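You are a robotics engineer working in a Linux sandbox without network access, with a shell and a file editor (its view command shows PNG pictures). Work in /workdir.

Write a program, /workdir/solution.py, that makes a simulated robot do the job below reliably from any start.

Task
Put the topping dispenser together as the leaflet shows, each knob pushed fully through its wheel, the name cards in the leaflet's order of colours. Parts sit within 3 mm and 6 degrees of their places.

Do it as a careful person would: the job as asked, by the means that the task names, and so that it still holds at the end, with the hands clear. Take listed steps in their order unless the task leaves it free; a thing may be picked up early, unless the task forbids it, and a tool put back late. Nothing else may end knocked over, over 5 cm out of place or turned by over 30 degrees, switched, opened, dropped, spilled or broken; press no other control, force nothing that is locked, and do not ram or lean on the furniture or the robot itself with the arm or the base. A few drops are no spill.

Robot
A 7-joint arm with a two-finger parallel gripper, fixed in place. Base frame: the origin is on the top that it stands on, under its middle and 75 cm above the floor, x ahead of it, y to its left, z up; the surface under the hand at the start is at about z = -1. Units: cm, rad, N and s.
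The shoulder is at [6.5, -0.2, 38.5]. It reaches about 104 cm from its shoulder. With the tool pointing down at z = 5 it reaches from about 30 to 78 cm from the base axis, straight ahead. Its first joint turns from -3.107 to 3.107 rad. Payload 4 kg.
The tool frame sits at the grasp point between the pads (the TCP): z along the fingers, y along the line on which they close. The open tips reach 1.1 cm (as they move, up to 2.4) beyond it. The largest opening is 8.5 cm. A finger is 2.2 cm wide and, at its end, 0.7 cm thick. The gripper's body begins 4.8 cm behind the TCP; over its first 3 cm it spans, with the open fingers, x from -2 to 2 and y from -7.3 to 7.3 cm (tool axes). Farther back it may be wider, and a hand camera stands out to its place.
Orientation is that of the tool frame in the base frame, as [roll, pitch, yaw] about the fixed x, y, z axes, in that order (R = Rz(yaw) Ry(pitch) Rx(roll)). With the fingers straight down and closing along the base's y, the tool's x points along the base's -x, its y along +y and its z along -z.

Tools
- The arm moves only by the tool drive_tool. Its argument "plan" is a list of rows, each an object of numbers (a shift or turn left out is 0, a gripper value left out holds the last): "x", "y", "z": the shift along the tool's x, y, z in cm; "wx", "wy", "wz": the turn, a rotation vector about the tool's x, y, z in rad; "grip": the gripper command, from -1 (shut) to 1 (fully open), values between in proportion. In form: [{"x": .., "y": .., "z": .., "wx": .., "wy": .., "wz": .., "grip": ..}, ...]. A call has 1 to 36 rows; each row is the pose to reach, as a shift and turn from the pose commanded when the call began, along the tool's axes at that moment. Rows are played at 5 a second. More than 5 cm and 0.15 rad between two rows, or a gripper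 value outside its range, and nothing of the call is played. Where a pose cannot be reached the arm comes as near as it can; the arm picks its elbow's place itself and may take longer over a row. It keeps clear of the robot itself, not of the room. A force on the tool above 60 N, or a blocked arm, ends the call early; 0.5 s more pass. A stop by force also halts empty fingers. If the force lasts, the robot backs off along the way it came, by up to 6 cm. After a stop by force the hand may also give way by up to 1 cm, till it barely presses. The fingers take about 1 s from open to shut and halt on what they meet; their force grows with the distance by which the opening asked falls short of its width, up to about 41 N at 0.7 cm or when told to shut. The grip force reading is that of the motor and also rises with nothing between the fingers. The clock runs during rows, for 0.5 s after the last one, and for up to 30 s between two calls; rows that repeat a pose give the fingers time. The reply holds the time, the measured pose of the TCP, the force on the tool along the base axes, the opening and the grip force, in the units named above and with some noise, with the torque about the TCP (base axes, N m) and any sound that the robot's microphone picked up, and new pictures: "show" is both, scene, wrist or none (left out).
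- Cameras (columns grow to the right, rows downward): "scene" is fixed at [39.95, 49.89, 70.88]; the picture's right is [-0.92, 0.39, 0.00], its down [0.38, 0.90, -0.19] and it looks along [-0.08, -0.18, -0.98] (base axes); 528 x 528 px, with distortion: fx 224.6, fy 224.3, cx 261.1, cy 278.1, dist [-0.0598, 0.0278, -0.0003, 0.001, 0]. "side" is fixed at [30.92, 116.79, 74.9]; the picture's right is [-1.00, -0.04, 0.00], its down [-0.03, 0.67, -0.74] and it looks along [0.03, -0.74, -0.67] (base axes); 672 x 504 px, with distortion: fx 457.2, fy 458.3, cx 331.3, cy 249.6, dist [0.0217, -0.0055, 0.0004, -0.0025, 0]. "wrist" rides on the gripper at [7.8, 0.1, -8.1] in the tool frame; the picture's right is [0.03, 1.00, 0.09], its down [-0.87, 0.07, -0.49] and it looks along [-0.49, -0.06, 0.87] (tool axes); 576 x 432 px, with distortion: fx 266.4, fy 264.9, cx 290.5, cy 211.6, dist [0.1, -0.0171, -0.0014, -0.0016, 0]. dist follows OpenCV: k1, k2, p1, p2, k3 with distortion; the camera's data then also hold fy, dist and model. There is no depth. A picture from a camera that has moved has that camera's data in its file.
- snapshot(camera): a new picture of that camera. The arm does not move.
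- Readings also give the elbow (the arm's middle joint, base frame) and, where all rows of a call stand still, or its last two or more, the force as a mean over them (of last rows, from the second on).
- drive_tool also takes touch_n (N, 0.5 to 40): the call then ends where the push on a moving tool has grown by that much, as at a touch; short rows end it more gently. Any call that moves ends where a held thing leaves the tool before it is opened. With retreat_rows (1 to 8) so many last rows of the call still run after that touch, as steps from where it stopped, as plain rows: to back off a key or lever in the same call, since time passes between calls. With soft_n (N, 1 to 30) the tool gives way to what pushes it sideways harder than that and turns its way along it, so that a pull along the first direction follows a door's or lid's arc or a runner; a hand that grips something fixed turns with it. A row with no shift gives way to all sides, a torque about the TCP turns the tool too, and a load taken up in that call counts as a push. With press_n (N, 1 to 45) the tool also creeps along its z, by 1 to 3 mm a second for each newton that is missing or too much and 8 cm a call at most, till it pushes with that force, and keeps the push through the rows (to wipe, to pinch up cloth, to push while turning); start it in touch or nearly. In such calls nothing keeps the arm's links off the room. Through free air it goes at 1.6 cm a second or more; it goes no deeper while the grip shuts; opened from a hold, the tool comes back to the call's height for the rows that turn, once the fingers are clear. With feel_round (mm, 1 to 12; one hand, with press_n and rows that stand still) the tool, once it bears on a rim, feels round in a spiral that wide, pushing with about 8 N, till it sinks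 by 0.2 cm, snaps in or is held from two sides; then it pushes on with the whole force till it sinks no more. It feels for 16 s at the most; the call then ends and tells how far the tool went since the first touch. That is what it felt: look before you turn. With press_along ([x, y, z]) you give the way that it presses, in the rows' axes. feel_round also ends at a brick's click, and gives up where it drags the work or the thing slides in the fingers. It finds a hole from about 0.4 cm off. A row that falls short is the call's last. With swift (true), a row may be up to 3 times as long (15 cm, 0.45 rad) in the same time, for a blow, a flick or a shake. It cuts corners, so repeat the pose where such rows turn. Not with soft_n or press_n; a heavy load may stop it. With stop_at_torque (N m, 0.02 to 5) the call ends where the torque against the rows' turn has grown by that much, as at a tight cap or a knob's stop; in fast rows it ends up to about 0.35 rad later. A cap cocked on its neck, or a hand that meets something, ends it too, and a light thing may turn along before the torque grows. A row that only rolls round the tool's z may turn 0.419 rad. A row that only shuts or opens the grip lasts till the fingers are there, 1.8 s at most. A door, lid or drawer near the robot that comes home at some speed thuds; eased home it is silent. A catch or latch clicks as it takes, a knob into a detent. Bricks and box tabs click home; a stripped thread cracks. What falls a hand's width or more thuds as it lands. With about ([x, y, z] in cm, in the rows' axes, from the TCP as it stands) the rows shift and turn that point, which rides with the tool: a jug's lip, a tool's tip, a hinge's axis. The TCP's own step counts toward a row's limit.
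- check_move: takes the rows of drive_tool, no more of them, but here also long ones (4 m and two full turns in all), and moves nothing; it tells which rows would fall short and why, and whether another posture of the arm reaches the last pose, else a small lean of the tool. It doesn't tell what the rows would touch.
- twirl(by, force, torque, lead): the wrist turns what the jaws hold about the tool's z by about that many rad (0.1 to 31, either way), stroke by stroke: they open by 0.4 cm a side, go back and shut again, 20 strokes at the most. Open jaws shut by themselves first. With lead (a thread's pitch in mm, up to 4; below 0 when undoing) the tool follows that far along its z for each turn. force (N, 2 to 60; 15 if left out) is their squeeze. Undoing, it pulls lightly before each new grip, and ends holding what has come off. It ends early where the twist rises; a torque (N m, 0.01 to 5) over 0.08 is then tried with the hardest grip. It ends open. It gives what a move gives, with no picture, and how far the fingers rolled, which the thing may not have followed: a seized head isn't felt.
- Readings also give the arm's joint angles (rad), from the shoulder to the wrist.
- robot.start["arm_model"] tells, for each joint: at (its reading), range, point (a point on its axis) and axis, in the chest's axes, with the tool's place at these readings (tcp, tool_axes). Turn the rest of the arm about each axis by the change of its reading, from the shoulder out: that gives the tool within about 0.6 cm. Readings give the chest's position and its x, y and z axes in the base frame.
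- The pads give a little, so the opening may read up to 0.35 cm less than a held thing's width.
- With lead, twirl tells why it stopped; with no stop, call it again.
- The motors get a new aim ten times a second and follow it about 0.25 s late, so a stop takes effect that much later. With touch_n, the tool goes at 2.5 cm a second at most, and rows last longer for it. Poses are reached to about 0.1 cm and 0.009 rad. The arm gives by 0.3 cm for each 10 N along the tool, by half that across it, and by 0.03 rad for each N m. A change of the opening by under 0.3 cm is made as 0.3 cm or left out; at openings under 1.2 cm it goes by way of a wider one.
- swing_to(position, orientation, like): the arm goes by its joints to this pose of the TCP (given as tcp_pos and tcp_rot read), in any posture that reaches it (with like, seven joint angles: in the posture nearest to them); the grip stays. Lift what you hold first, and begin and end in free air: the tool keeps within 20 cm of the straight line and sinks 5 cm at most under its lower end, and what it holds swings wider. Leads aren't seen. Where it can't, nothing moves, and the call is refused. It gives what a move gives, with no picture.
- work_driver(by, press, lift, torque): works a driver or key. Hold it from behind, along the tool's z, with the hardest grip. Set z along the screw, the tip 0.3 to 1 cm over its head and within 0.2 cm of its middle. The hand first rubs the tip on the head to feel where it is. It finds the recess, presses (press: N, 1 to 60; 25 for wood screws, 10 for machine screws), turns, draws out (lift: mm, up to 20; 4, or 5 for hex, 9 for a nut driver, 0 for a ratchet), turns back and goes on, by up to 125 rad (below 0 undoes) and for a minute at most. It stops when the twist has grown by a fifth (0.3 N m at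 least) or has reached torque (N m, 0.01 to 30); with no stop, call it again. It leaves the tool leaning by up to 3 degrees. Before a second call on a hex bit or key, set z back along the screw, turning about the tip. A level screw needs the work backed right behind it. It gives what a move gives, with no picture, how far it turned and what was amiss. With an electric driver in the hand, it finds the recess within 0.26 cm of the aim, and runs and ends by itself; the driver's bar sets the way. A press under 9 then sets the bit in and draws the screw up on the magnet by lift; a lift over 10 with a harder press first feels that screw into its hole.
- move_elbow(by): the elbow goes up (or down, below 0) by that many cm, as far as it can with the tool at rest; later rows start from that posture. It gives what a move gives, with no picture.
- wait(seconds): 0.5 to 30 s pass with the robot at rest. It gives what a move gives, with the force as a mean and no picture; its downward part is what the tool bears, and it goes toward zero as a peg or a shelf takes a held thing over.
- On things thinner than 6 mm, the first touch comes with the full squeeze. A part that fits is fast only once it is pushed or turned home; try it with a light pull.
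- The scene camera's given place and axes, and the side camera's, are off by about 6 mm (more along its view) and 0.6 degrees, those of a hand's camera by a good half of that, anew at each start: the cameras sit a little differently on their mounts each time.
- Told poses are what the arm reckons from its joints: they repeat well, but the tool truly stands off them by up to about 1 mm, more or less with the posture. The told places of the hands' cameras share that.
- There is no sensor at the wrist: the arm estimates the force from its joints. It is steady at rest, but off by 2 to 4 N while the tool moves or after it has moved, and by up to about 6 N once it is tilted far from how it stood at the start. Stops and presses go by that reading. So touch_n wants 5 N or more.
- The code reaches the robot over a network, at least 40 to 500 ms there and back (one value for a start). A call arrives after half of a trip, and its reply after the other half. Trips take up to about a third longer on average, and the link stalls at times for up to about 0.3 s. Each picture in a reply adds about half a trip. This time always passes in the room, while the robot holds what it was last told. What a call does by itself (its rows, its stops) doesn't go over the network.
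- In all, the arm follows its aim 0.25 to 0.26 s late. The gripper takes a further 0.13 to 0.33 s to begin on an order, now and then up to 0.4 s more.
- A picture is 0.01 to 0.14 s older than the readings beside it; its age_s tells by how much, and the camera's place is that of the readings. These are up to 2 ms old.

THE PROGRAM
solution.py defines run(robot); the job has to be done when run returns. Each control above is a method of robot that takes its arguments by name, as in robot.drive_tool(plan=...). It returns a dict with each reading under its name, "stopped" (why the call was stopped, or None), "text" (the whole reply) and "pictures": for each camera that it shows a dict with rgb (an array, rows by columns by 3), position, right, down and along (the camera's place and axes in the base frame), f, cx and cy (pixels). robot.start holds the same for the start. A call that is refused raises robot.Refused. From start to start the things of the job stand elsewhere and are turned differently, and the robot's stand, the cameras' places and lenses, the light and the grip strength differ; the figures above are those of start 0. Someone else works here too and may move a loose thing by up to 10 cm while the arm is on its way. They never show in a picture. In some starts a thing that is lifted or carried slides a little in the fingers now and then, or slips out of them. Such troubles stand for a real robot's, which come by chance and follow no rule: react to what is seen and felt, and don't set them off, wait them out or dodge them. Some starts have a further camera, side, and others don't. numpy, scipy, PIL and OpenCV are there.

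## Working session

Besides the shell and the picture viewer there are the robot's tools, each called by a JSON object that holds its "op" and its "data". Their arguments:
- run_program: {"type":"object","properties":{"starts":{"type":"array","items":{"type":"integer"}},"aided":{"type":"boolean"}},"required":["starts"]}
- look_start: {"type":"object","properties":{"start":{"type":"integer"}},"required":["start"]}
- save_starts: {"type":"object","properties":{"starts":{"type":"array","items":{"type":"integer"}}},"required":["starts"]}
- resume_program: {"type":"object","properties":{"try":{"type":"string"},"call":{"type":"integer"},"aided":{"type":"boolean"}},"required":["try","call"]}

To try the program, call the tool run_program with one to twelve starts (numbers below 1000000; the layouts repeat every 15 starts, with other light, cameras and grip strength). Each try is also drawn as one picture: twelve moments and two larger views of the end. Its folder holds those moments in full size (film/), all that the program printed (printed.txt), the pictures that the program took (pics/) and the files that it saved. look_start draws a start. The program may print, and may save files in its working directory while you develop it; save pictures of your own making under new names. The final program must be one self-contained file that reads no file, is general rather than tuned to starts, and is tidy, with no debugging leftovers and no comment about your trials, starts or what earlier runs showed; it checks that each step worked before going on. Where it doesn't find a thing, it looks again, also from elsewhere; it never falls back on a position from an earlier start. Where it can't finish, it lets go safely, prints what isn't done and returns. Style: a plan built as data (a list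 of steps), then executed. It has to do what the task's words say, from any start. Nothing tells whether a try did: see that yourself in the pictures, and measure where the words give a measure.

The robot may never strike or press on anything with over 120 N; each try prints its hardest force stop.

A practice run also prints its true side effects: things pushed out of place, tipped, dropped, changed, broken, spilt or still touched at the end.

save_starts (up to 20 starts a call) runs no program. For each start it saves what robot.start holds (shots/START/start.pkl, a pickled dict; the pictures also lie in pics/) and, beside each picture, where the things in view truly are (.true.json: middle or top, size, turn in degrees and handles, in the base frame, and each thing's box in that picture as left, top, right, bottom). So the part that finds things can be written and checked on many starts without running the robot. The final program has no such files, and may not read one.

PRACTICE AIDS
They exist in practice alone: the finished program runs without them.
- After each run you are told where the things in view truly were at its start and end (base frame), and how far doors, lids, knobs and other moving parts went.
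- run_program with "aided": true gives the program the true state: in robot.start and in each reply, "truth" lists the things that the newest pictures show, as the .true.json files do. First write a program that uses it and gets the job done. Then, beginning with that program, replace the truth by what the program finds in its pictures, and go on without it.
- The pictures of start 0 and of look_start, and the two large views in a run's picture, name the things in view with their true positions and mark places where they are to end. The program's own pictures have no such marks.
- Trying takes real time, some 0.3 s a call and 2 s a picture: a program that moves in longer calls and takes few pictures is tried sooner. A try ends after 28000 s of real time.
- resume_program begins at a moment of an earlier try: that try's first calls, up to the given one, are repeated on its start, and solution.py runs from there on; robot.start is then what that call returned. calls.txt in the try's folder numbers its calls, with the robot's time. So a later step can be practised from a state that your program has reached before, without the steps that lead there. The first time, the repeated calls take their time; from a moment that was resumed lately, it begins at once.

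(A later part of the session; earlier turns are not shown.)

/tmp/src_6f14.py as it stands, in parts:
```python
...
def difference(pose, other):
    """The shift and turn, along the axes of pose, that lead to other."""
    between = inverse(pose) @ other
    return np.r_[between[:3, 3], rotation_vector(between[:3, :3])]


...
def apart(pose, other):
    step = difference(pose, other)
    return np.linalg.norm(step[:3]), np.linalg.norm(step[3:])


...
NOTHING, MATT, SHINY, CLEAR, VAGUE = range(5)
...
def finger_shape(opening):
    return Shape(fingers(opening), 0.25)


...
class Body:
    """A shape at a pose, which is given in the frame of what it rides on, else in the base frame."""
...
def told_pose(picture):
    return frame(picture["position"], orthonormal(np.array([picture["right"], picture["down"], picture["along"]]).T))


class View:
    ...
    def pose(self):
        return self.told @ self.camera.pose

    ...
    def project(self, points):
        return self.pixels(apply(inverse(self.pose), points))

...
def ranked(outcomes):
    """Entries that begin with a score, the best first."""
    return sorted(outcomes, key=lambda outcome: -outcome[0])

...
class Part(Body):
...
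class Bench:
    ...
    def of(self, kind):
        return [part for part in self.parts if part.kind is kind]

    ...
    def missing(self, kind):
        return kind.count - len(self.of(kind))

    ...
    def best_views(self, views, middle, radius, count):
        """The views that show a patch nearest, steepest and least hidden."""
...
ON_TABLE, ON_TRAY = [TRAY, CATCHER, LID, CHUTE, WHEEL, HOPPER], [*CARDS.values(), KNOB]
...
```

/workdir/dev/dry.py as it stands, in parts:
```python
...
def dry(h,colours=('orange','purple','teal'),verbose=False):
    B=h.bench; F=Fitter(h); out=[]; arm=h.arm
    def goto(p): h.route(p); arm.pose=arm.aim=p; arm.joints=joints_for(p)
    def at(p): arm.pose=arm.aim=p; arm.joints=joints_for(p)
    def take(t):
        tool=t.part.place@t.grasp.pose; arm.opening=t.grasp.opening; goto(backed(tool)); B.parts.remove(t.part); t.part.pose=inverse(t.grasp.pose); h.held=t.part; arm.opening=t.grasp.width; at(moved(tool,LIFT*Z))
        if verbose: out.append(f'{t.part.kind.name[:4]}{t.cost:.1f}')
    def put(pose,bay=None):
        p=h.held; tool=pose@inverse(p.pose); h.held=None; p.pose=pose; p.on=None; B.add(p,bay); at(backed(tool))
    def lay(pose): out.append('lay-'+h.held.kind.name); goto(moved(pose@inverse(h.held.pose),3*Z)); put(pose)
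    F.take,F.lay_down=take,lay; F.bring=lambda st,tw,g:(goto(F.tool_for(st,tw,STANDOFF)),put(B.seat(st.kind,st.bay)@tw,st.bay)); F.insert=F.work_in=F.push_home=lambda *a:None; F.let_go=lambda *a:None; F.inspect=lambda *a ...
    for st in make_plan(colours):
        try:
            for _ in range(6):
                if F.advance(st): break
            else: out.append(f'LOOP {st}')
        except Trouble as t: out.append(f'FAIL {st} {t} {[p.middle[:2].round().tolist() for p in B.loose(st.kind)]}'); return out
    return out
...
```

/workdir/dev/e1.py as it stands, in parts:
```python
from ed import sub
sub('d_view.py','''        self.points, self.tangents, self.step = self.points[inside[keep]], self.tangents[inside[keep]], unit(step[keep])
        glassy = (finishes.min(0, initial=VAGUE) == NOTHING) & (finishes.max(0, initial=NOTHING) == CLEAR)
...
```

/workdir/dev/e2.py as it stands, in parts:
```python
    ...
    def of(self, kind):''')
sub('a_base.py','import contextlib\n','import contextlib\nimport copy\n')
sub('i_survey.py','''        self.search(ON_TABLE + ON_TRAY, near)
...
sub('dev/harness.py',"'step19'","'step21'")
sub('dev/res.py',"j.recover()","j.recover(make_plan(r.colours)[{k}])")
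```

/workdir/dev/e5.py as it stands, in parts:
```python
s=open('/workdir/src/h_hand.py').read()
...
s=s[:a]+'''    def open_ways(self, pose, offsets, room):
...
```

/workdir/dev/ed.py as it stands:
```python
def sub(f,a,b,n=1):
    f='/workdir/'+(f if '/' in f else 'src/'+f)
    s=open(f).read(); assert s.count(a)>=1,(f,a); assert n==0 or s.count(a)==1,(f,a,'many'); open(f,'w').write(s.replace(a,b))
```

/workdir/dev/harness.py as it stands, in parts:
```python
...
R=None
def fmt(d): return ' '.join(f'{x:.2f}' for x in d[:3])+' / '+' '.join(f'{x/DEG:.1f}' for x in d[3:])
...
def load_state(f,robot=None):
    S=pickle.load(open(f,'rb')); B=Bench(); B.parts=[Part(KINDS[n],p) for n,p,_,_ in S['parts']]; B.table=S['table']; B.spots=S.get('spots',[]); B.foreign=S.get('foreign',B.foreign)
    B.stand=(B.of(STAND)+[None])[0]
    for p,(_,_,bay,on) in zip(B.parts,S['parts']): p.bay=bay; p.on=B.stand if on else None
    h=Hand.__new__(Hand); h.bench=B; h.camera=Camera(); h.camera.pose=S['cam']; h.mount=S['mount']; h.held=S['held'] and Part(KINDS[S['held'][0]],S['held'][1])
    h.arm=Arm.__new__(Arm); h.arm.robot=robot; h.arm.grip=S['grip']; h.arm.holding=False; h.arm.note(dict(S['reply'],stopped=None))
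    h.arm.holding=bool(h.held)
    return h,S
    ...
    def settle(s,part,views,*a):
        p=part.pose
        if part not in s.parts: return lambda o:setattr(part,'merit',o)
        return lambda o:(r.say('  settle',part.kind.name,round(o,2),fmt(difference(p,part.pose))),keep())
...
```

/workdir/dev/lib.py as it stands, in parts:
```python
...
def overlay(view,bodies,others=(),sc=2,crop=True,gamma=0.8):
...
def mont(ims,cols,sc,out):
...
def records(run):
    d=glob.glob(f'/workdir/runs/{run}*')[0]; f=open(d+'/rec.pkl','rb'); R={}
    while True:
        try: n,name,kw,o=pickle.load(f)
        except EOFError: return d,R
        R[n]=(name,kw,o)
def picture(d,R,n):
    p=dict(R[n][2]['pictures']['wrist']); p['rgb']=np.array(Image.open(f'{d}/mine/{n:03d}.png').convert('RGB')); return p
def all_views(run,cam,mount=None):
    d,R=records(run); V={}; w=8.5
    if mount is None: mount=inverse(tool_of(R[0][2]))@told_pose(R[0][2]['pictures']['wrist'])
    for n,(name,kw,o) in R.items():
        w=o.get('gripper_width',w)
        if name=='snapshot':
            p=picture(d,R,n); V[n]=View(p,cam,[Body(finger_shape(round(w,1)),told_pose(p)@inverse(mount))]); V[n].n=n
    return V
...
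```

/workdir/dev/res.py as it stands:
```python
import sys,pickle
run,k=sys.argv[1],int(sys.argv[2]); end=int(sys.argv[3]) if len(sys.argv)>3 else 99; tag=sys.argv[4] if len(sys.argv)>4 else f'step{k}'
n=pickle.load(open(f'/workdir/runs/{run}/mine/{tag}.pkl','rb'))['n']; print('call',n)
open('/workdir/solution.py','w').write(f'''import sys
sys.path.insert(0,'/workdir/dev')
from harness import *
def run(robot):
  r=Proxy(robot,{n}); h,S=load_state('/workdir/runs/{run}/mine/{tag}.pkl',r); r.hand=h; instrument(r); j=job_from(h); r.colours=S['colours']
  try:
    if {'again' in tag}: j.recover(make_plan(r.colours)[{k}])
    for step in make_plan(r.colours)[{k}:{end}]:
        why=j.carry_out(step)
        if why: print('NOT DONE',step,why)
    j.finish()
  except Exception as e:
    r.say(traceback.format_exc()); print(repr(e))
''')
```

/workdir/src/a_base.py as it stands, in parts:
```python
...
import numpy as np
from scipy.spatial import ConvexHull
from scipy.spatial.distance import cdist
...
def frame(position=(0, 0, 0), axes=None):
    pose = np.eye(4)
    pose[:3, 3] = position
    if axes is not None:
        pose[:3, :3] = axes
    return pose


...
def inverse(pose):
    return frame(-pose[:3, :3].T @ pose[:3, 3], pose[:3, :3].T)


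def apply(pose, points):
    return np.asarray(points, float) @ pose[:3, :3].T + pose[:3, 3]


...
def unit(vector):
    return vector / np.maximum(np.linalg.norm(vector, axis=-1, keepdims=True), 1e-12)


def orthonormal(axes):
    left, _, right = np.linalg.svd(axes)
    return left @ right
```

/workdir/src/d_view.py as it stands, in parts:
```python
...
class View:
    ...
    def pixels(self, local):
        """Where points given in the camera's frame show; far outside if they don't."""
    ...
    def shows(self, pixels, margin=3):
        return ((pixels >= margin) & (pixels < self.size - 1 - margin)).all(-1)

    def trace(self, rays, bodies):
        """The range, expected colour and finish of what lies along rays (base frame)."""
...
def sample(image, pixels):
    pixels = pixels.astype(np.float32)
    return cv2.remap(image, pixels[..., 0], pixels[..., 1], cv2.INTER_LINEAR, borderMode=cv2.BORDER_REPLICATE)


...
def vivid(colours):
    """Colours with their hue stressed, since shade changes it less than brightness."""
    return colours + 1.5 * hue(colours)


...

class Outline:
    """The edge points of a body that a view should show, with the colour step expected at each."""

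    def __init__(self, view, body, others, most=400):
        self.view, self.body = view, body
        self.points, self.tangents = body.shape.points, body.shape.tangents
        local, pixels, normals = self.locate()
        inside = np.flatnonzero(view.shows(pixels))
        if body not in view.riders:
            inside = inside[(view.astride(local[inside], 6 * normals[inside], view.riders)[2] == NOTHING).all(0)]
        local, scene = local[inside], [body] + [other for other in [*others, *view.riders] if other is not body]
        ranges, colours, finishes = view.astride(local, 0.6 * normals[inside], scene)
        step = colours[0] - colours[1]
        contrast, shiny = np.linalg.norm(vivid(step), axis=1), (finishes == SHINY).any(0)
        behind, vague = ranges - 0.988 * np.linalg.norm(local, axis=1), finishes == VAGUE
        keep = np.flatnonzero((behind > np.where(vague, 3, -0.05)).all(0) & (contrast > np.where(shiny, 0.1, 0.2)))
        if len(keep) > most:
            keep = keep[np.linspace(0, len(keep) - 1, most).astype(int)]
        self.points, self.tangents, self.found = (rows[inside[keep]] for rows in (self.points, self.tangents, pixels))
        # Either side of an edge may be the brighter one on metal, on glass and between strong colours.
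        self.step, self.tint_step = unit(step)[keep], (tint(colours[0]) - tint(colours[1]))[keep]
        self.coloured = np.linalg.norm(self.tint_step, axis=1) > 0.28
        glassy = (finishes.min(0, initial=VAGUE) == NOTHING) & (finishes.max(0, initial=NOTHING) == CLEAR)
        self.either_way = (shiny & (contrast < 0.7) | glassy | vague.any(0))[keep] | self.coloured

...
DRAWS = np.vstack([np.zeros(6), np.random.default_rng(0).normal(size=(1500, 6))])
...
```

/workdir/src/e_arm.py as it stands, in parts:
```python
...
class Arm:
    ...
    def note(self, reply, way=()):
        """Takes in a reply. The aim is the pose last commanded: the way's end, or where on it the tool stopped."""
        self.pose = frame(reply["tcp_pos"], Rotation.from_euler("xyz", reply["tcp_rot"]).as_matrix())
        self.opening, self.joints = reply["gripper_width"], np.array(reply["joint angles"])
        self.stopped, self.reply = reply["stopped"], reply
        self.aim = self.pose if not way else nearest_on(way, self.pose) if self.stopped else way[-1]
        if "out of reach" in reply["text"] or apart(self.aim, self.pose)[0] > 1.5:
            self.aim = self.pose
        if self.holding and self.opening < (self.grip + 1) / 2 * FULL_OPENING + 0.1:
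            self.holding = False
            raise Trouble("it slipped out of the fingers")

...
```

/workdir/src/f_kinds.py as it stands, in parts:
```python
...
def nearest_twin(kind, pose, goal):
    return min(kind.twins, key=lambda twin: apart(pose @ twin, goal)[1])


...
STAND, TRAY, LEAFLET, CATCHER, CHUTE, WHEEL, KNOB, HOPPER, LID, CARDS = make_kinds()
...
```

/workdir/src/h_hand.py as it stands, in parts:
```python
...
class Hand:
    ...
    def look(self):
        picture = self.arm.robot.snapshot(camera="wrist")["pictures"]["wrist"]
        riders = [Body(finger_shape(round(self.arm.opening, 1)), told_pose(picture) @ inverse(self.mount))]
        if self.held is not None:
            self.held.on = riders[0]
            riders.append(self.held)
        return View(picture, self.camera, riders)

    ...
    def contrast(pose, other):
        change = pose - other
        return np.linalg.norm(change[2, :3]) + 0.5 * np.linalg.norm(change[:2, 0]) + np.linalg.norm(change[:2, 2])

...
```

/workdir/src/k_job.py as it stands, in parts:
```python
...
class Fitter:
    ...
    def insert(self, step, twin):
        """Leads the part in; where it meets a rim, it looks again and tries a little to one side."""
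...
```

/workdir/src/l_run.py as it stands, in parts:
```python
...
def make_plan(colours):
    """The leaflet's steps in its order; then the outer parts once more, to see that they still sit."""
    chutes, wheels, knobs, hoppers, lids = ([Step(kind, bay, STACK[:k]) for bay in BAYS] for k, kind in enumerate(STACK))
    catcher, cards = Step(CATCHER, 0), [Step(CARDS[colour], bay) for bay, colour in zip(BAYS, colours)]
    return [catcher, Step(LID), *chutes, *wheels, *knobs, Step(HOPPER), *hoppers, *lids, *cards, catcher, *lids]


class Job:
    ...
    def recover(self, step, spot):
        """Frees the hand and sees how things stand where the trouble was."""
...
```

```bash
cd /workdir; for r in runs/039*; do grep -h " driven" $r/log.txt | sed "s/^.*driven/${r: -2}/" | cut -c1-420; done; grep -A60 "^\[29[0-9].*drive tilt" runs/039_start47/log.txt | grep "push arm" | sed 's/.*push//' | head -14
```

```text
38 5.1/0/-1 4.7/0/1 4.5/1/2 4.2/1/2 3.9/1/3 3.6/1/3 3.4/0/2 3.1/0/2 2.9/0/3 2.6/0/2 2.4/0/3 2.1/0/3 1.9/-0/2 1.6/-0/3 1.4/0/3 1.2/0/3 0.9/0/3 0.70/0/3 0.46/0/3 0.25/0/3 0.16/0/6 0.04/0/6 -0.04/0/5 -0.04/1/4
38 5.1/0/-1 4.7/0/-0 4.4/2/2 4.2/2/2 3.9/2/2 3.6/1/2 3.3/2/2 3.0/2/2 2.8/2/2 2.5/2/0 2.2/2/0 1.9/1/0 1.6/1/1 1.3/1/1 1.0/1/1 0.7/1/1 0.47/1/1 0.21/2/-0 0.08/1/1 0.03/2/0 0.02/2/0
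38 5.2/-0/-3 5.1/-0/-3 4.9/-0/-3 4.7/-0/-3 4.5/-0/-3 4.4/-0/-3 4.3/1/-1 4.2/0/-1 4.0/0/-0 3.9/1/0 3.7/0/1 3.6/1/2 3.4/1/2 3.3/1/2 3.1/1/2 3.0/1/2 2.8/1/3 2.7/1/2 2.6/1/3 2.5/1/3 2.4/1/3 2.2/1/2 2.1/1/3 2.0/1/3 1.9/1/3 1.8/1/3 1.8/1/3 1.7/1/3 1.6/1/3 1.5/1/3 1.4/1/3 1.3/1/3 1.2/0/3 1.1/1/3 1.0/1/3 0.9/1/3 0.8/1/4 0.7/1/4 0.62/1/4 0.52/1/3 0.43/1/4 0.34/1/4 0.24/1/4 0.24/0/9 0.21/0/9 0.13/0/10
38 0.26/1/-1 0.18/0/1 0.08/0/1 0.05/0/1
41 5.1/-0/-2 4.7/-0/-1 4.5/-0/-0 4.2/0/1 3.9/0/2 3.7/0/2 3.5/0/2 3.3/0/3 3.1/1/4 2.8/1/3 2.6/0/3 2.4/1/3 2.2/0/1 2.0/0/0 1.9/0/-0 1.7/0/-1 1.5/0/-1 1.2/0/-1 1.0/0/-1 0.8/0/-1 0.57/0/-1 0.38/-0/-1 0.20/0/-0 0.10/-0/3 0.04/0/3 0.03/0/3
41 5.2/0/-2 5.0/-0/-1 4.6/-0/-0 4.4/0/1 4.1/1/2 3.9/1/3 3.7/2/3 3.5/1/3 3.3/1/3 3.1/1/3 2.9/1/3 2.6/1/3 2.4/1/2 2.2/0/2 2.0/1/2 1.8/0/2 1.7/1/2 1.5/0/1 1.3/0/1 1.2/0/1 1.0/0/0 0.8/0/0 0.64/0/0 0.46/0/-0 0.28/0/-0 0.19/0/2 0.05/0/4 0.02/0/4
41 5.1/0/-1 4.9/-0/-0 4.6/1/2 4.3/1/2 4.0/1/3 3.8/1/3 3.5/1/3 3.3/1/3 3.0/1/3 2.8/0/3 2.6/0/3 2.4/0/3 2.2/0/3 1.9/-0/2 1.7/-0/3 1.5/0/3 1.3/0/2 1.1/0/1 0.9/0/3 0.7/1/1 0.50/0/3 0.27/0/1 0.16/0/4 0.04/-0/6 -0.02/0/4 -0.05/1/4
42 5.0/0/-0 4.7/0/0 4.4/0/0 4.1/0/1 3.8/1/1 3.5/1/1 3.3/2/3 3.0/2/3 2.7/2/3 2.5/1/2 2.2/1/2 2.0/1/1 1.7/1/1 1.5/1/1 1.2/1/1 0.9/1/1 0.68/1/0 0.41/1/1 0.24/2/1 0.19/1/2 0.21/1/1 0.19/1/1 0.22/1/1 0.23/2/1 0.24/2/0 0.24/2/-1 0.25/2/-1 0.25/2/-1 0.25/2/-1 0.21/2/4 0.18/2/5
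42 5.1/0/-2 4.7/0/-1 4.5/0/-1 4.3/1/0 4.0/1/1 3.7/1/1 3.4/1/1 3.1/1/2 2.8/1/2 2.5/1/1 2.3/1/1 2.0/1/-1 1.7/0/-1 1.5/0/-2 1.2/1/-2 1.0/1/-3 0.7/1/-3 0.48/1/-3 0.27/1/-3 0.19/1/-2 0.08/0/1 0.05/1/1
42 5.1/0/-2 4.9/0/-1 4.5/-0/-0 4.2/1/1 4.0/1/2 3.7/1/2 3.5/1/2 3.3/1/2 3.1/1/2 2.9/1/1 2.7/1/2 2.5/1/0 2.2/1/-0 2.0/0/-2 1.8/-0/-3 1.6/-0/-3 1.3/-0/-3 1.1/0/-3 0.9/0/-3 0.70/0/-3 0.49/0/-2 0.45/1/-2 0.46/1/-2 0.22/1/-3 0.11/0/-1 0.04/1/-0 0.03/1/-1
43 5.1/0/-2 5.0/0/-1 4.6/0/0 4.4/0/0 4.1/1/2 3.9/1/2 3.7/1/1 3.5/1/2 3.4/1/1 3.2/0/0 3.0/0/1 2.9/0/1 2.6/0/1 2.5/0/1 2.3/-0/0 2.1/-0/0 1.9/0/0 1.7/-0/0 1.5/0/0 1.3/-0/0 1.1/0/1 0.9/0/1 0.69/0/1 0.50/0/1 0.31/0/1 0.18/0/1 0.09/0/4 0.02/0/4
43 5.1/0/-1 4.9/0/-1 4.5/0/1 4.3/1/2 4.0/1/3 3.8/1/3 3.5/1/2 3.3/1/2 3.1/1/2 2.9/1/3 2.6/1/3 2.4/0/2 2.2/1/3 1.9/0/2 1.7/0/2 1.5/0/2 1.3/0/1 1.1/0/1 0.9/0/1 0.65/0/1 0.45/1/1 0.26/0/1 0.16/0/2 0.07/0/3 0.01/0/3
43 5.1/0/-2 4.9/0/-2 4.6/0/-1 4.3/1/1 4.0/1/1 3.8/1/0 3.5/1/0 3.3/1/0 3.0/1/-0 2.8/0/-1 2.5/1/-1 2.3/1/-1 2.0/0/-1 1.7/1/-1 1.5/0/-1 1.3/0/-1 1.1/0/-1 0.8/0/-1 0.60/1/-1 0.39/1/-0 0.20/1/-1 0.06/0/4 0.00/1/3
45 5.1/0/-2 4.7/0/-0 4.5/0/-1 4.2/0/0 4.0/1/1 3.8/1/1 3.5/1/1 3.3/1/2 3.1/1/2 2.8/1/3 2.7/1/2 2.4/0/2 2.2/1/2 1.9/0/2 1.7/1/2 1.6/1/2 1.4/1/2 1.1/1/1 0.9/1/1 0.7/1/1 0.51/1/-0 0.30/1/-1 0.17/1/-1 0.06/1/2 0.03/1/2
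45 5.1/1/-1 4.7/1/0 4.4/1/0 4.2/2/2 3.9/2/1 3.6/3/2 3.4/2/1 3.2/2/2 2.9/2/1 2.7/2/2 2.4/2/1 2.1/2/1 1.9/2/1 1.7/1/0 1.5/1/1 1.2/2/1 1.0/1/1 0.8/1/1 0.58/1/1 0.36/1/0 0.18/2/1 0.01/1/4 -0.05/1/4
46 5.2/0/-2 4.7/0/-1 4.5/0/-2 4.3/0/-1 4.1/0/-1 3.9/0/-1 3.6/-0/-1 3.4/0/-1 3.2/0/-1 3.0/0/-1 2.8/0/-1 2.6/0/-1 2.4/0/-1 2.2/0/-1 2.0/0/-1 1.8/1/-0 1.6/1/0 1.4/1/0 1.1/1/0 0.9/1/0 0.7/1/1 0.49/1/1 0.29/1/1 0.16/1/1 0.07/0/2 0.04/1/2
46 5.1/0/-3 4.7/0/-2 4.5/-0/-2 4.3/-0/-2 4.1/0/-2 3.9/-0/-2 3.7/0/-1 3.6/-0/-2 3.4/-0/-1 3.2/-0/-2 3.0/0/-2 2.9/0/-1 2.7/0/-2 2.5/1/-2 2.4/0/-1 2.2/0/-1 2.0/0/-1 1.8/1/-1 1.6/0/-1 1.4/1/-0 1.2/1/-0 1.0/1/-0 0.8/1/0 0.60/1/0 0.42/1/-0 0.26/1/-0 0.19/0/1 0.12/0/1
46 5.2/0/-1 5.0/1/1 4.5/1/1 4.4/3/3 4.1/2/2 3.9/2/3 3.6/2/2 3.4/2/2 3.3/1/1 3.1/2/2 2.9/2/2 2.7/1/0 2.5/2/1 2.3/1/0 2.0/1/-1 1.8/1/-1 1.7/0/-2 1.5/0/-2 1.3/0/-2 1.1/0/-2 0.9/0/-3 0.7/0/-3 0.51/1/-2 0.30/0/-3 0.20/0/-3 0.12/0/-1 0.10/0/-3 0.10/0/-4
47 5.0/0/-1 4.7/-0/0 4.4/0/1 4.1/1/1 3.8/1/2 3.5/1/2 3.2/2/2 2.9/1/1 2.7/1/1 2.4/1/1 2.1/1/-0 1.9/1/-0 1.6/1/-0 1.3/1/-1 1.1/0/-1 0.8/0/-1 0.53/1/-1 0.26/1/-1 0.19/1/1 0.15/1/2 0.15/1/2 0.14/1/2 0.14/2/2
47 2.6/-0/-3 2.6/0/-3 2.3/-0/-3 2.0/-0/-3 1.8/-0/-3 1.5/-0/-3 1.2/-0/-3 1.0/-0/-4 0.7/0/-3 0.45/0/-3 0.24/0/-3 0.16/0/-1 0.13/0/-1 0.11/0/-1
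47 5.1/-0/-2 4.8/-0/-1 4.5/1/1 4.2/1/1 4.0/1/2 3.7/2/2 3.5/1/1 3.3/1/1 3.1/1/0 2.8/1/-0 2.6/1/-1 2.3/0/-2 2.1/0/-2 1.9/0/-2 1.6/0/-2 1.4/-0/-3 1.1/-0/-2 0.9/-0/-2 0.68/-0/-2 0.48/0/-3 0.27/0/-3 0.17/0/-2 0.11/0/-1 0.08/0/-1
48 5.1/0/-2 4.7/0/0 4.4/1/1 4.1/1/2 3.8/1/3 3.6/1/3 3.3/1/2 3.0/1/3 2.7/1/3 2.5/0/2 2.2/0/2 2.0/0/1 1.7/-0/1 1.5/-0/1 1.2/-0/1 1.0/0/1 0.7/-0/1 0.46/0/1 0.20/0/1 0.06/0/4 0.02/0/4 0.02/0/3
48 5.1/0/-1 4.7/-0/0 4.5/0/0 4.2/1/1 3.9/1/2 3.6/1/2 3.3/1/3 3.0/1/3 2.7/1/2 2.5/1/3 2.2/0/1 1.9/0/1 1.6/0/0 1.4/-0/-1 1.1/0/-1 0.8/0/-1 0.55/0/-1 0.30/1/-2 0.21/1/-1 0.14/0/-0 0.12/0/-1
48 5.1/0/-2 4.8/0/-0 4.5/0/0 4.2/1/1 4.0/1/2 3.7/1/2 3.5/1/1 3.2/1/2 2.9/1/2 2.7/1/1 2.5/1/1 2.2/1/1 2.0/0/0 1.7/0/-0 1.4/1/-0 1.2/0/-0 1.0/0/-0 0.8/1/-0 0.55/1/0 0.35/1/0 0.19/1/-0 0.02/0/4 -0.01/1/4
 arm -5.04 short 5.13 lean 0.0 kink -0.9 dip 4.5 F 4 give 0.11
 arm -4.65 short 4.69 lean -0.0 kink 0.8 dip 4.5 F 3 give 0.08
 arm -4.38 short 4.45 lean 0.8 kink 2.2 dip 4.5 F 5 give 0.16
 arm -4.11 short 4.20 lean 1.4 kink 3.6 dip 4.5 F 6 give 0.24
 arm -3.81 short 3.89 lean 1.2 kink 3.2 dip 5.0 F 6 give 0.28
 arm -3.55 short 3.61 lean 1.0 kink 2.8 dip 5.4 F 8 give 0.33
 arm -3.30 short 3.35 lean 1.1 kink 3.0 dip 5.6 F 8 give 0.33
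 arm -3.08 short 3.13 lean 0.8 kink 2.7 dip 5.8 F 8 give 0.36
 arm -2.83 short 2.87 lean 0.7 kink 1.6 dip 5.9 F 8 give 0.34
 arm -2.67 short 2.69 lean 0.2 kink 0.4 dip 5.4 F 10 give 0.42
```

```bash
cd /workdir/dev; (python dry.py 039_start38 039_start41 039_start42 039_start43 > /tmp/d1.txt 2>&1 &) ; python dry.py 039_start45 039_start46 039_start47 039_start48 2>&1 | cut -c1-330; sleep 5; cut -c1-330 /tmp/d1.txt
```

```text
Traceback (most recent call last):
  File "/tmp/src_ca97.py", line 790, in follow
    self.note(self.robot.drive_tool(plan=plan, **options), [self.aim, *poses[:len(rows)]])
              ^^^^^^^^^^^^^^^^^^^^^
AttributeError: 'NoneType' object has no attribute 'drive_tool'

During handling of the above exception, another exception occurred:

Traceback (most recent call last):
  File "/workdir/dev/dry.py", line 23, in <module>
    h,S=load_state(f'/workdir/runs/{run}/mine/step0.pkl'); t=time.time(); print(run,h.bench.stand.pose[:2,3].round(),round(heading(h.bench.stand.pose)/DEG),*dry(h,verbose=True),f'{time.time()-t:.0f}s',flush=True)
                                                                                                                                                             ~~~^^^^^^^^^^^^^^^^
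  File "/workdir/dev/dry.py", line 17, in dry
    if F.advance(st): break
       ~~~~~~~~~^^^^
  File "/tmp/src_ca97.py", line 1731, in advance
    self.fetch(step)
    ~~~~~~~~~~^^^^^^
  File "/tmp/src_ca97.py", line 1761, in fetch
    self.see_stand([self.hand.look_at(stand.middle, 24, along(stand.pose[:3, :3] @ FROM_THE_FRONT[0]))])
                    ~~~~~~~~~~~~~~~~~^^^^^^^^^^^^^^^^^^^^^^^^^^^^^^^^^^^^^^^^^^^^^^^^^^^^^^^^^^^^^^^^^
  File "/tmp/src_ca97.py", line 1323, in look_at
    self.go(pose)
    ~~~~~~~^^^^^^
  File "/tmp/src_ca97.py", line 1294, in go
    while up is not arm.pose and arm.follow([up]):
                                 ~~~~~~~~~~^^^^^^
  File "/tmp/src_ca97.py", line 791, in follow
    except self.robot.Refused as refusal:
           ^^^^^^^^^^^^^^^^^^
AttributeError: 'NoneType' object has no attribute 'Refused'
Traceback (most recent call last):
  File "/tmp/src_ca97.py", line 812, in swing
    reply = self.robot.swing_to(position=pose[:3, 3].tolist(), like=joints.tolist(),
            ^^^^^^^^^^^^^^^^^^^
AttributeError: 'NoneType' object has no attribute 'swing_to'

During handling of the above exception, another exception occurred:

Traceback (most recent call last):
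  File "/workdir/dev/dry.py", line 23, in <module>
    h,S=load_state(f'/workdir/runs/{run}/mine/step0.pkl'); t=time.time(); print(run,h.bench.stand.pose[:2,3].round(),round(heading(h.bench.stand.pose)/DEG),*dry(h,verbose=True),f'{time.time()-t:.0f}s',flush=True)
                                                                                                                                                             ~~~^^^^^^^^^^^^^^^^
  File "/workdir/dev/dry.py", line 17, in dry
    if F.advance(st): break
       ~~~~~~~~~^^^^
  File "/tmp/src_ca97.py", line 1731, in advance
    self.fetch(step)
    ~~~~~~~~~~^^^^^^
  File "/tmp/src_ca97.py", line 1761, in fetch
    self.see_stand([self.hand.look_at(stand.middle, 24, along(stand.pose[:3, :3] @ FROM_THE_FRONT[0]))])
                    ~~~~~~~~~~~~~~~~~^^^^^^^^^^^^^^^^^^^^^^^^^^^^^^^^^^^^^^^^^^^^^^^^^^^^^^^^^^^^^^^^^
  File "/tmp/src_ca97.py", line 1323, in look_at
    self.go(pose)
    ~~~~~~~^^^^^^
  File "/tmp/src_ca97.py", line 1296, in go
    arrived = up is arm.pose and arm.cross(across)
                                 ~~~~~~~~~^^^^^^^^
  File "/tmp/src_ca97.py", line 825, in cross
    return self.swing(way[-1])
           ~~~~~~~~~~^^^^^^^^^
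  File "/tmp/src_ca97.py", line 815, in swing
    except self.robot.Refused:
           ^^^^^^^^^^^^^^^^^^
AttributeError: 'NoneType' object has no attribute 'Refused'
```

```bash
cd /workdir/dev; python - <<'E'
from ed import sub
sub('dev/dry.py',"F.inspect=lambda *a:True","F.inspect=lambda *a:True; F.see_stand=h.look_at=lambda *a:None")
sub('dev/res.py',"j.recover(make_plan(r.colours)[{k}])","j.recover(make_plan(r.colours)[{k}],h.arm.pose[:3,3])")
E
(python dry.py 039_start38 039_start41 039_start42 039_start43 > /tmp/d1.txt 2>&1 &) ; python dry.py 039_start45 039_start46 039_start47 039_start48 2>&1 | cut -c1-330; sleep 5; cut -c1-330 /tmp/d1.txt
```

```text
039_start45 [27. 28.] 101 lid2.6 lay-lid crum0.5 chut0.3 chut0.2 chut0.8 whee1.1 whee2.6 whee6.3 knob1.5 knob1.8 knob4.8 hopp0.0 hopp0.1 hopp0.4 lid0.2 lid2.3 lid6.7 oran1.9 purp3.5 teal3.4 8s
039_start46 [27. 22.] 84 crum0.5 chut0.7 chut0.1 chut0.2 whee1.5 whee1.9 whee2.7 knob2.0 knob1.9 knob2.5 hopp0.1 hopp0.1 hopp0.4 lid0.1 lid0.1 lid0.8 oran1.6 purp2.3 teal3.4 7s
039_start47 [35. 14.] 47 crum0.5 chut1.3 chut0.9 chut3.9 whee1.8 whee1.1 whee2.0 knob5.6 knob1.9 knob1.4 hopp0.1 hopp0.2 hopp0.3 lid0.1 lid0.1 lid0.8 oran3.3 purp2.3 teal1.7 7s
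039_start48 [27. 13.] 88 crum0.6 chut0.7 chut0.7 chut0.2 whee1.6 whee1.3 whee3.2 knob1.5 knob1.9 knob1.7 hopp0.2 hopp0.1 hopp0.8 lid0.2 lid0.1 lid0.6 oran1.7 purp3.7 teal1.7 8s
039_start38 [24. 25.] 114 crum0.7 chut0.3 chut0.1 chut0.2 whee1.3 whee2.2 whee6.6 knob1.3 knob1.7 knob2.3 hopp0.2 hopp0.4 hopp0.7 lid0.0 lid0.3 lid1.7 oran3.0 purp2.4 teal1.9 7s
039_start41 [ 28. -21.] 27 crum0.6 chut0.2 chut0.1 chut0.2 whee1.0 whee1.1 whee1.4 knob1.1 knob1.5 knob1.9 hopp0.1 hopp0.1 hopp0.5 lid0.0 lid0.1 lid0.1 oran1.8 FAIL purple card (middle) no grasp brings it there [[51.0, -10.0]] 10s
039_start42 [35.  5.] 40 crum0.6 lid3.1 lay-lid chut0.9 chut0.2 chut0.3 whee1.8 whee1.0 whee7.4 knob5.3 knob2.0 knob1.6 hopp0.3 hopp0.4 hopp0.6 lid0.1 lid0.0 lid0.1 oran3.2 purp2.2 teal2.0 12s
```

```bash
cd /workdir/dev; python - <<'E'
from harness import *
for run in sorted(glob.glob('/workdir/runs/03[89]*')):
    h,S=load_state(run+'/mine/step0.pkl'); B=h.bench; T=B.of(TRAY)[0]
    print(run[-11:],*[fmt(difference(T.pose,p.pose@nearest_twin(p.kind,p.pose,T.pose)))+' |' for k in CARDS.values() for p in B.of(k)])
E
```

```text
038_start38 7.56 -0.05 0.79 / 0.3 -0.5 -0.3 | -0.01 -0.06 0.65 / -0.0 -0.5 -0.5 | -7.57 -0.02 0.52 / 0.1 -0.7 -0.1 |
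038_start40 -0.02 0.07 0.58 / 0.0 0.2 0.1 | 7.61 0.06 0.52 / -0.1 -0.3 -0.2 | -7.62 0.03 0.60 / -0.4 -0.0 0.1 |
038_start41 7.56 0.04 0.57 / -0.2 -0.2 -0.1 | -7.68 -0.01 0.46 / -0.4 -0.1 0.3 | -0.04 0.05 0.56 / 0.1 -0.1 0.1 |
038_start42 7.64 -0.00 0.42 / -0.1 0.1 -0.1 | 0.11 -0.00 0.50 / -0.1 -0.0 -1.5 | -7.58 -0.06 0.32 / -0.5 0.5 0.2 |
039_start38 7.54 -0.02 0.76 / -0.0 -0.5 -0.3 | -0.02 -0.02 0.59 / -0.0 -0.6 -0.7 | -7.61 0.03 0.51 / 0.1 -0.5 -0.2 |
039_start41 7.59 0.00 0.50 / -0.2 -0.1 -0.1 | -5.95 -0.05 0.43 / -0.4 -0.3 -0.0 | -0.06 -0.00 0.55 / -0.4 0.1 0.3 |
039_start42 7.61 0.02 0.45 / -0.1 0.2 -0.1 | 0.09 0.02 0.50 / -0.0 0.2 -1.5 | -7.54 -0.02 0.41 / -0.3 0.1 0.3 |
039_start43 -0.08 0.17 0.57 / -0.2 -0.3 -0.2 | -7.76 0.15 0.41 / -0.2 -0.0 0.2 | 7.49 0.17 0.54 / 0.3 -0.3 -0.1 |
039_start45 -7.55 0.01 0.42 / 0.1 0.2 0.2 | 0.04 0.02 0.51 / 0.1 0.1 -0.1 | 7.67 -0.00 0.38 / -0.0 0.4 -0.0 |
039_start46 -0.00 0.01 0.48 / -0.1 -0.0 0.1 | -7.60 -0.04 0.39 / -0.3 -0.2 0.4 | 7.66 -0.02 0.38 / -0.6 -0.1 0.0 |
039_start47 7.59 0.11 0.59 / 0.6 0.0 -0.3 | -0.02 0.10 0.57 / 0.3 0.0 -0.1 | -7.58 0.13 0.56 / 0.5 -0.4 0.2 |
039_start48 -7.71 0.07 0.51 / 0.0 -0.3 0.2 | 7.50 0.05 0.56 / -0.2 0.4 -0.1 | -0.09 0.07 0.53 / 0.2 -0.4 0.0 |
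```

```bash
cd /workdir/dev; grep "search.*card" ../runs/039_start41/log.txt | head -4; python - <<'E'
from harness import *
run='039_start41'
h,S=load_state(f'/workdir/runs/{run}/mine/step0.pkl'); B=h.bench; V=all_views(run,h.camera); vs=[v for n,v in V.items() if n<=S['n']]
p=B.of(CARDS['purple'])[0]
best=B.best_views(vs,p.middle,3,3); print([v.n for v in best])
mont([overlay(v,[p],B.parts,sc=4) for v in best],3,1,'a.png')
E
```

```text
[41 135s]  search orange card [([62.0, -2.0, 1.0], 0.9)] cpu 75
[41 135s]  search purple card [([51.0, -10.0, 1.0], 0.6)] cpu 75
[41 135s]  search teal card [([56.0, -6.0, 1.0], 0.84)] cpu 76
[41 135s]  search orange card [] cpu 80
[41, 16, 18]
```

View /workdir/v/a.png

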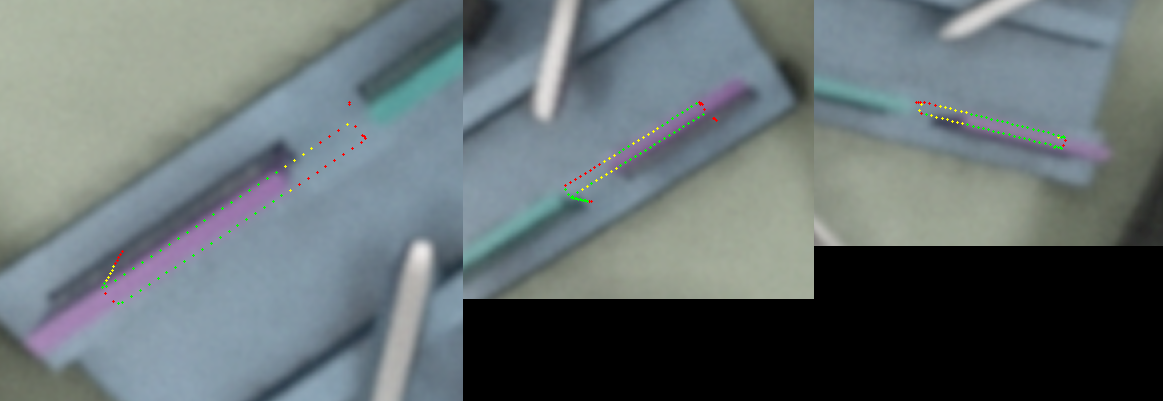

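```bash
cd /workdir/dev; python - <<'E'
from ed import sub
sub('d_view.py','''class Outline:
''','''def contrast(colours, others):
    """How far colours are apart, with shade counting for little."""
    ratios = np.log((colours + 0.05) / (others + 0.05))
    return np.linalg.norm(ratios - 0.75 * ratios.mean(-1, keepdims=True), axis=-1)


class Sighting:
    """Where some views show the colours of a shape, and no known thing accounts for them."""

    CELL, HALF = 0.007, np.array([150, 115])  # a grid of rays, through the plane at a depth of 1

    def __init__(self, shape, views, others):
        self.shape, self.views, self.random = shape, views, np.random.default_rng(0)
        solid = [piece for piece in shape.pieces if piece.finish in (MATT, SHINY)]
        areas = np.array([ConvexHull(piece.corners).area for piece in solid])
        picks = self.random.choice(solid, 120, p=areas / areas.sum())
        self.points = np.array([self.random.dirichlet(np.full(len(piece.corners), 2 / len(piece.corners)))
                                @ piece.corners for piece in picks])
        self.colours, self.paints = np.unique([piece.colour for piece in picks], axis=0, return_inverse=True)
        self.charts = [self.chart(view, others) for view in views]

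    def chart(self, view, others):
        """For each ray how far it is free, and how much more its colour is each of the shape's than the expected."""
        local = np.dstack([*np.meshgrid(*(self.CELL * np.arange(-half, half + 1) for half in self.HALF))])
        local = np.insert(local, 2, 1, axis=2)
        ranges, expected, finishes = view.trace(unit(local.reshape(-1, 3)) @ view.pose[:3, :3].T, others + view.riders)
        seen = sample(view.levelled, view.pixels(local)).reshape(-1, 1, 3)
        new, unlike = contrast(seen, expected[:, None]), contrast(seen, 0.9 * self.colours)
        ranges[~view.shows(view.pixels(local)).ravel()] = 0
        return ranges, np.clip(2 * (new - unlike) / (new + unlike + 0.1), -1, 1)

    def support(self, points, paints):
        """How well the views agree that there is something of some colours at some points: 1 at best."""
        total, count = np.zeros((2, *points.shape[:-1]))
        for view, (ranges, merits) in zip(self.views, self.charts):
            local = apply(inverse(view.pose), points)
            cells = np.clip(np.rint(local[..., :2] / np.maximum(local[..., 2:], 1e-3) / self.CELL), -self.HALF, self.HALF)
            rays = ((cells + self.HALF) @ (1, 2 * self.HALF[0] + 1)).astype(int)
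            merit, visible = merits[rays, paints], np.linalg.norm(local, axis=-1) < ranges[rays] + 0.2
            total += visible * np.minimum(merit, 2 * merit)
            count += visible
        return np.maximum(total / np.maximum(count, 0.7 * len(self.views)), 0)

    def spots(self, low, high):
        """The points in a box round which the support stands out, the best first."""
        cell = max(0.5, self.shape.radius / 10)
        grid = np.stack(np.meshgrid(*(np.arange(a, b, cell) for a, b in zip(low, high))), -1)
        support = self.support(grid, np.bincount(self.paints.ravel()).argmax())
        blobs = np.subtract(*(ndimage.gaussian_filter(support, blur, mode="constant") for blur in (2, 5)))
        peaks = (blobs == ndimage.maximum_filter(blobs, 7)) & (blobs > 0.02)
        return grid[peaks][np.argsort(-blobs[peaks])]

    def poses(self, spot, floor):
        """Pairs of a support and a pose of the shape near a spot, in any attitude, that don't sink into a floor."""
        middle = self.points.mean(0)
        axes, places = Rotation.random(800, self.random).as_matrix()[:, None], np.tile(spot, (800, 1, 1))
        for keep, cm, rad in ((40, 0.6, 0.2), (20, 0.4, 0.2), (12, 0.25, 0.12), (8, 0.15, 0.07), (8, 0.08, 0.04), (8, 0, 0)):
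            places[..., 2] = np.maximum(places[..., 2], floor - (axes[..., 2, :] @ (self.shape.corners - middle).T).min(-1))
            points = places[..., None, :] + (self.points - middle) @ axes.swapaxes(-1, -2)
            scores = self.support(points, self.paints.ravel()).mean(-1)
            families = np.argsort(-scores.max(1))[:keep]
            scores, axes, places = (values[families, scores[families].argmax(1), None] for values in (scores, axes, places))
            if cm:
                steps = DRAWS[:80] @ orthonormal(self.random.normal(size=(6, 6)))
                axes, places = Rotation.from_rotvec(rad * steps[:, 3:]).as_matrix() @ axes, places + cm * steps[:, :3]
        return [(score, frame(place, turned) @ frame(-middle)) for (score,), (turned,), (place,) in zip(scores, axes, places)]


class Outline:
''')
sub('d_view.py','''        contrast, shiny = np.linalg.norm(vivid(step), axis=1), (finishes == SHINY).any(0)''','''        size, shiny = np.linalg.norm(vivid(step), axis=1), (finishes == SHINY).any(0)''')
sub('d_view.py','(contrast > np.where(shiny','(size > np.where(shiny')
sub('d_view.py','(shiny & (contrast < 0.7)','(shiny & (size < 0.7)')
sub('a_base.py','from scipy.spatial import ConvexHull','from scipy import ndimage\nfrom scipy.spatial import ConvexHull')
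E
ls ../runs/03[89]*/mine/again*; grep -h "search.*\[(" ../runs/039_start38/log.txt | tail -5
```

```text
../runs/038_start38/mine/again1007.pkl
../runs/038_start38/mine/again1016.pkl
../runs/038_start38/mine/again1027.pkl
../runs/038_start38/mine/again105.pkl
../runs/038_start38/mine/again171.pkl
../runs/038_start38/mine/again196.pkl
../runs/038_start38/mine/again262.pkl
../runs/038_start38/mine/again328.pkl
../runs/038_start38/mine/again595.pkl
../runs/038_start38/mine/again641.pkl
../runs/038_start38/mine/again717.pkl
../runs/038_start38/mine/again740.pkl
../runs/038_start38/mine/again752.pkl
../runs/038_start38/mine/again764.pkl
../runs/038_start38/mine/again773.pkl
../runs/038_start38/mine/again781.pkl
../runs/038_start38/mine/again789.pkl
../runs/038_start38/mine/again797.pkl
../runs/038_start38/mine/again880.pkl
../runs/038_start38/mine/again998.pkl
../runs/038_start41/mine/again253.pkl
../runs/038_start41/mine/again278.pkl
../runs/038_start41/mine/again293.pkl
../runs/038_start41/mine/again377.pkl
../runs/038_start41/mine/again390.pkl
../runs/038_start41/mine/again477.pkl
../runs/038_start41/mine/again543.pkl
../runs/038_start41/mine/again551.pkl
../runs/038_start41/mine/again559.pkl
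../runs/038_start41/mine/again567.pkl
../runs/038_start41/mine/again687.pkl
../runs/038_start41/mine/again707.pkl
../runs/038_start41/mine/again716.pkl
../runs/038_start41/mine/again724.pkl
../runs/038_start41/mine/again732.pkl
../runs/038_start41/mine/again740.pkl
../runs/038_start42/mine/again174.pkl
../runs/038_start42/mine/again242.pkl
../runs/038_start42/mine/again312.pkl
../runs/038_start42/mine/again434.pkl
../runs/038_start42/mine/again625.pkl
../runs/038_start42/mine/again648.pkl
../runs/038_start42/mine/again657.pkl
../runs/038_start42/mine/again665.pkl
../runs/038_start42/mine/again673.pkl
../runs/038_start42/mine/again681.pkl
../runs/039_start38/mine/again310.pkl
../runs/039_start38/mine/again321.pkl
../runs/039_start38/mine/again342.pkl
../runs/039_start38/mine/again424.pkl
../runs/039_start38/mine/again727.pkl
../runs/039_start41/mine/again581.pkl
../runs/039_start41/mine/again593.pkl
../runs/039_start41/mine/again606.pkl
../runs/039_start41/mine/again617.pkl
../runs/039_start41/mine/again625.pkl
../runs/039_start41/mine/again633.pkl
../runs/039_start41/mine/again641.pkl
../runs/039_start41/mine/again650.pkl
../runs/039_start42/mine/again572.pkl
../runs/039_start42/mine/again582.pkl
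../runs/039_start42/mine/again590.pkl
../runs/039_start42/mine/again601.pkl
../runs/039_start45/mine/again202.pkl
../runs/039_start45/mine/again219.pkl
../runs/039_start45/mine/again375.pkl
../runs/039_start46/mine/again104.pkl
../runs/039_start46/mine/again701.pkl
../runs/039_start46/mine/again71.pkl
../runs/039_start46/mine/again728.pkl
../runs/039_start46/mine/again753.pkl
../runs/039_start46/mine/again778.pkl
../runs/039_start46/mine/again80.pkl
../runs/039_start46/mine/again803.pkl
../runs/039_start46/mine/again815.pkl
../runs/039_start46/mine/again823.pkl
../runs/039_start46/mine/again832.pkl
../runs/039_start46/mine/again840.pkl
../runs/039_start46/mine/again88.pkl
../runs/039_start46/mine/again96.pkl
../runs/039_start47/mine/again327.pkl
[47 130s]  search teal card [([33.0, 50.0, 2.0], 0.9)] cpu 76
[47 130s]  search knob [([40.0, 50.0, 2.0], 0.77), ([39.0, 63.0, 2.0], 0.76), ([39.0, 58.0, 2.0], 0.72)] cpu 80
[318 761s]  search knob [([37.0, 59.0, 2.0], 0.66)] cpu 109
[330 787s]  search knob [([36.0, 57.0, 3.0], 0.62)] cpu 113
[433 1023s]  search knob [([37.0, 62.0, 2.0], 0.74)] cpu 123
```

```bash
cd /workdir/dev; cat > loc.py <<'E'
from harness import *
def case(run,n,k=4):
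    h,S=load_state(f'/workdir/runs/{run}/mine/again{n}.pkl'); d,R=records(run); vs=[]; w=8.5
    for m,(name,kw,o) in R.items():
        w=o.get('gripper_width',w)
        if name=='snapshot' and m>n and len(vs)<k:
            p=picture(d,R,m); vs.append(View(p,h.camera,[Body(finger_shape(round(w,1)),told_pose(p)@inverse(h.mount))])); vs[-1].n=m
    return h,vs
def tile(v,p,B,txt,size=200):
    c=v.project(p.middle); r=max(v.focal[0]*(p.shape.radius+1.5)/np.linalg.norm(p.middle-v.pose[:3,3]),25); sc=size/2/r
    im=overlay(v,[p],B.parts,sc=sc,crop=False); im=cv2.getRectSubPix(im,(size,size),tuple(np.float32(np.clip(c,0,v.size)*sc).tolist()))
    cv2.putText(im,txt,(2,12),0,0.4,(255,0,255),1); return im
E
python - <<'E'
from loc import *
ims=[]
for run,n in [('039_start38',310),('039_start38',424),('039_start46',701),('039_start45',202),('039_start45',375),('038_start38',196)]:
    h,vs=case(run,n); B=h.bench; spot=h.arm.pose[:3,3]
    for kind in ON_TABLE+ON_TRAY:
        if B.missing(kind):
            t=time.time(); s=Sighting(kind.shape,vs,B.parts); t1=time.time()
            spots=s.spots((spot[0]-18,spot[1]-18,B.table),(spot[0]+18,spot[1]+18,B.table+12)); t2=time.time(); out=[]
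            for sp in spots[:3]:
                ps=s.poses(sp,B.table)
                for sc,pose in ps[:4]:
                    p=Part(kind,pose); a=B.settle(p,vs,0.3,wobble=5); out.append((a*sc,a,sc,p,apart(pose,p.pose)))
            out=ranked(out)
            print(run,n,kind.name,len(spots),f'{t1-t:.1f} {t2-t1:.1f} {time.time()-t2:.1f}',[(round(a,2),round(float(sc),2),p.middle.round(1).tolist()) for _,a,sc,p,d in out[:6]])
            if out: ims+=[tile(v,out[0][3],B,f'{run[-2:]} {n}') for v in vs[:3]]
mont(ims,6,1,'a.png')
E
```

```text
039_start38 310 knob 13 0.9 0.0 1.0 [(0.43, 0.46, [8.3, 21.1, 3.4]), (0.2, 0.45, [11.5, 21.2, 4.2]), (0.0, 0.47, [10.1, 20.4, 6.0]), (0.0, 0.46, [8.0, 19.8, 3.0]), (0.0, 0.3, [20.6, 28.7, 7.2]), (0.0, 0.3, [24.6, 29.9, 11.0])]
039_start38 424 knob 6 0.5 0.0 1.1 [(0.84, 0.5, [37.0, 62.3, 2.3]), (0.83, 0.5, [37.0, 62.3, 2.3]), (0.83, 0.5, [37.0, 62.3, 2.3]), (0.72, 0.49, [36.9, 62.3, 2.5]), (0.35, 0.11, [60.3, 75.7, 7.5]), (0.0, 0.3, [25.8, 43.9, 4.5])]
039_start46 701 teal card 1 0.6 0.0 0.3 [(0.39, 0.41, [45.5, 48.7, 1.7]), (0.0, 0.42, [45.9, 48.8, 1.8]), (0.0, 0.4, [45.9, 48.7, 1.8]), (0.0, 0.4, [45.8, 48.9, 2.0])]
039_start45 202 wheel 1 0.4 0.0 0.3 [(0.0, 0.81, [29.2, 83.6, 1.6]), (0.0, 0.81, [29.0, 83.6, 1.5]), (0.0, 0.8, [29.0, 83.2, 1.6]), (0.0, 0.8, [28.9, 83.2, 1.6])]
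039_start45 375 wheel 0 0.6 0.0 0.0 []
039_start45 375 knob 14 0.5 0.0 1.2 [(0.54, 0.27, [31.4, 41.7, 0.7]), (0.55, 0.27, [31.3, 41.8, 0.8]), (0.53, 0.28, [31.3, 41.8, 0.6]), (0.45, 0.27, [31.1, 41.4, 0.3]), (0.0, 0.51, [31.9, 59.6, 3.7]), (0.0, 0.5, [31.5, 59.8, 3.7])]
038_start38 196 crumb catcher 1 0.7 0.0 0.5 [(0.39, 0.21, [35.7, 42.0, 2.2]), (0.0, 0.21, [37.5, 40.0, 4.8]), (0.0, 0.21, [35.9, 40.4, 2.6]), (0.0, 0.21, [34.1, 46.0, 3.6])]
```

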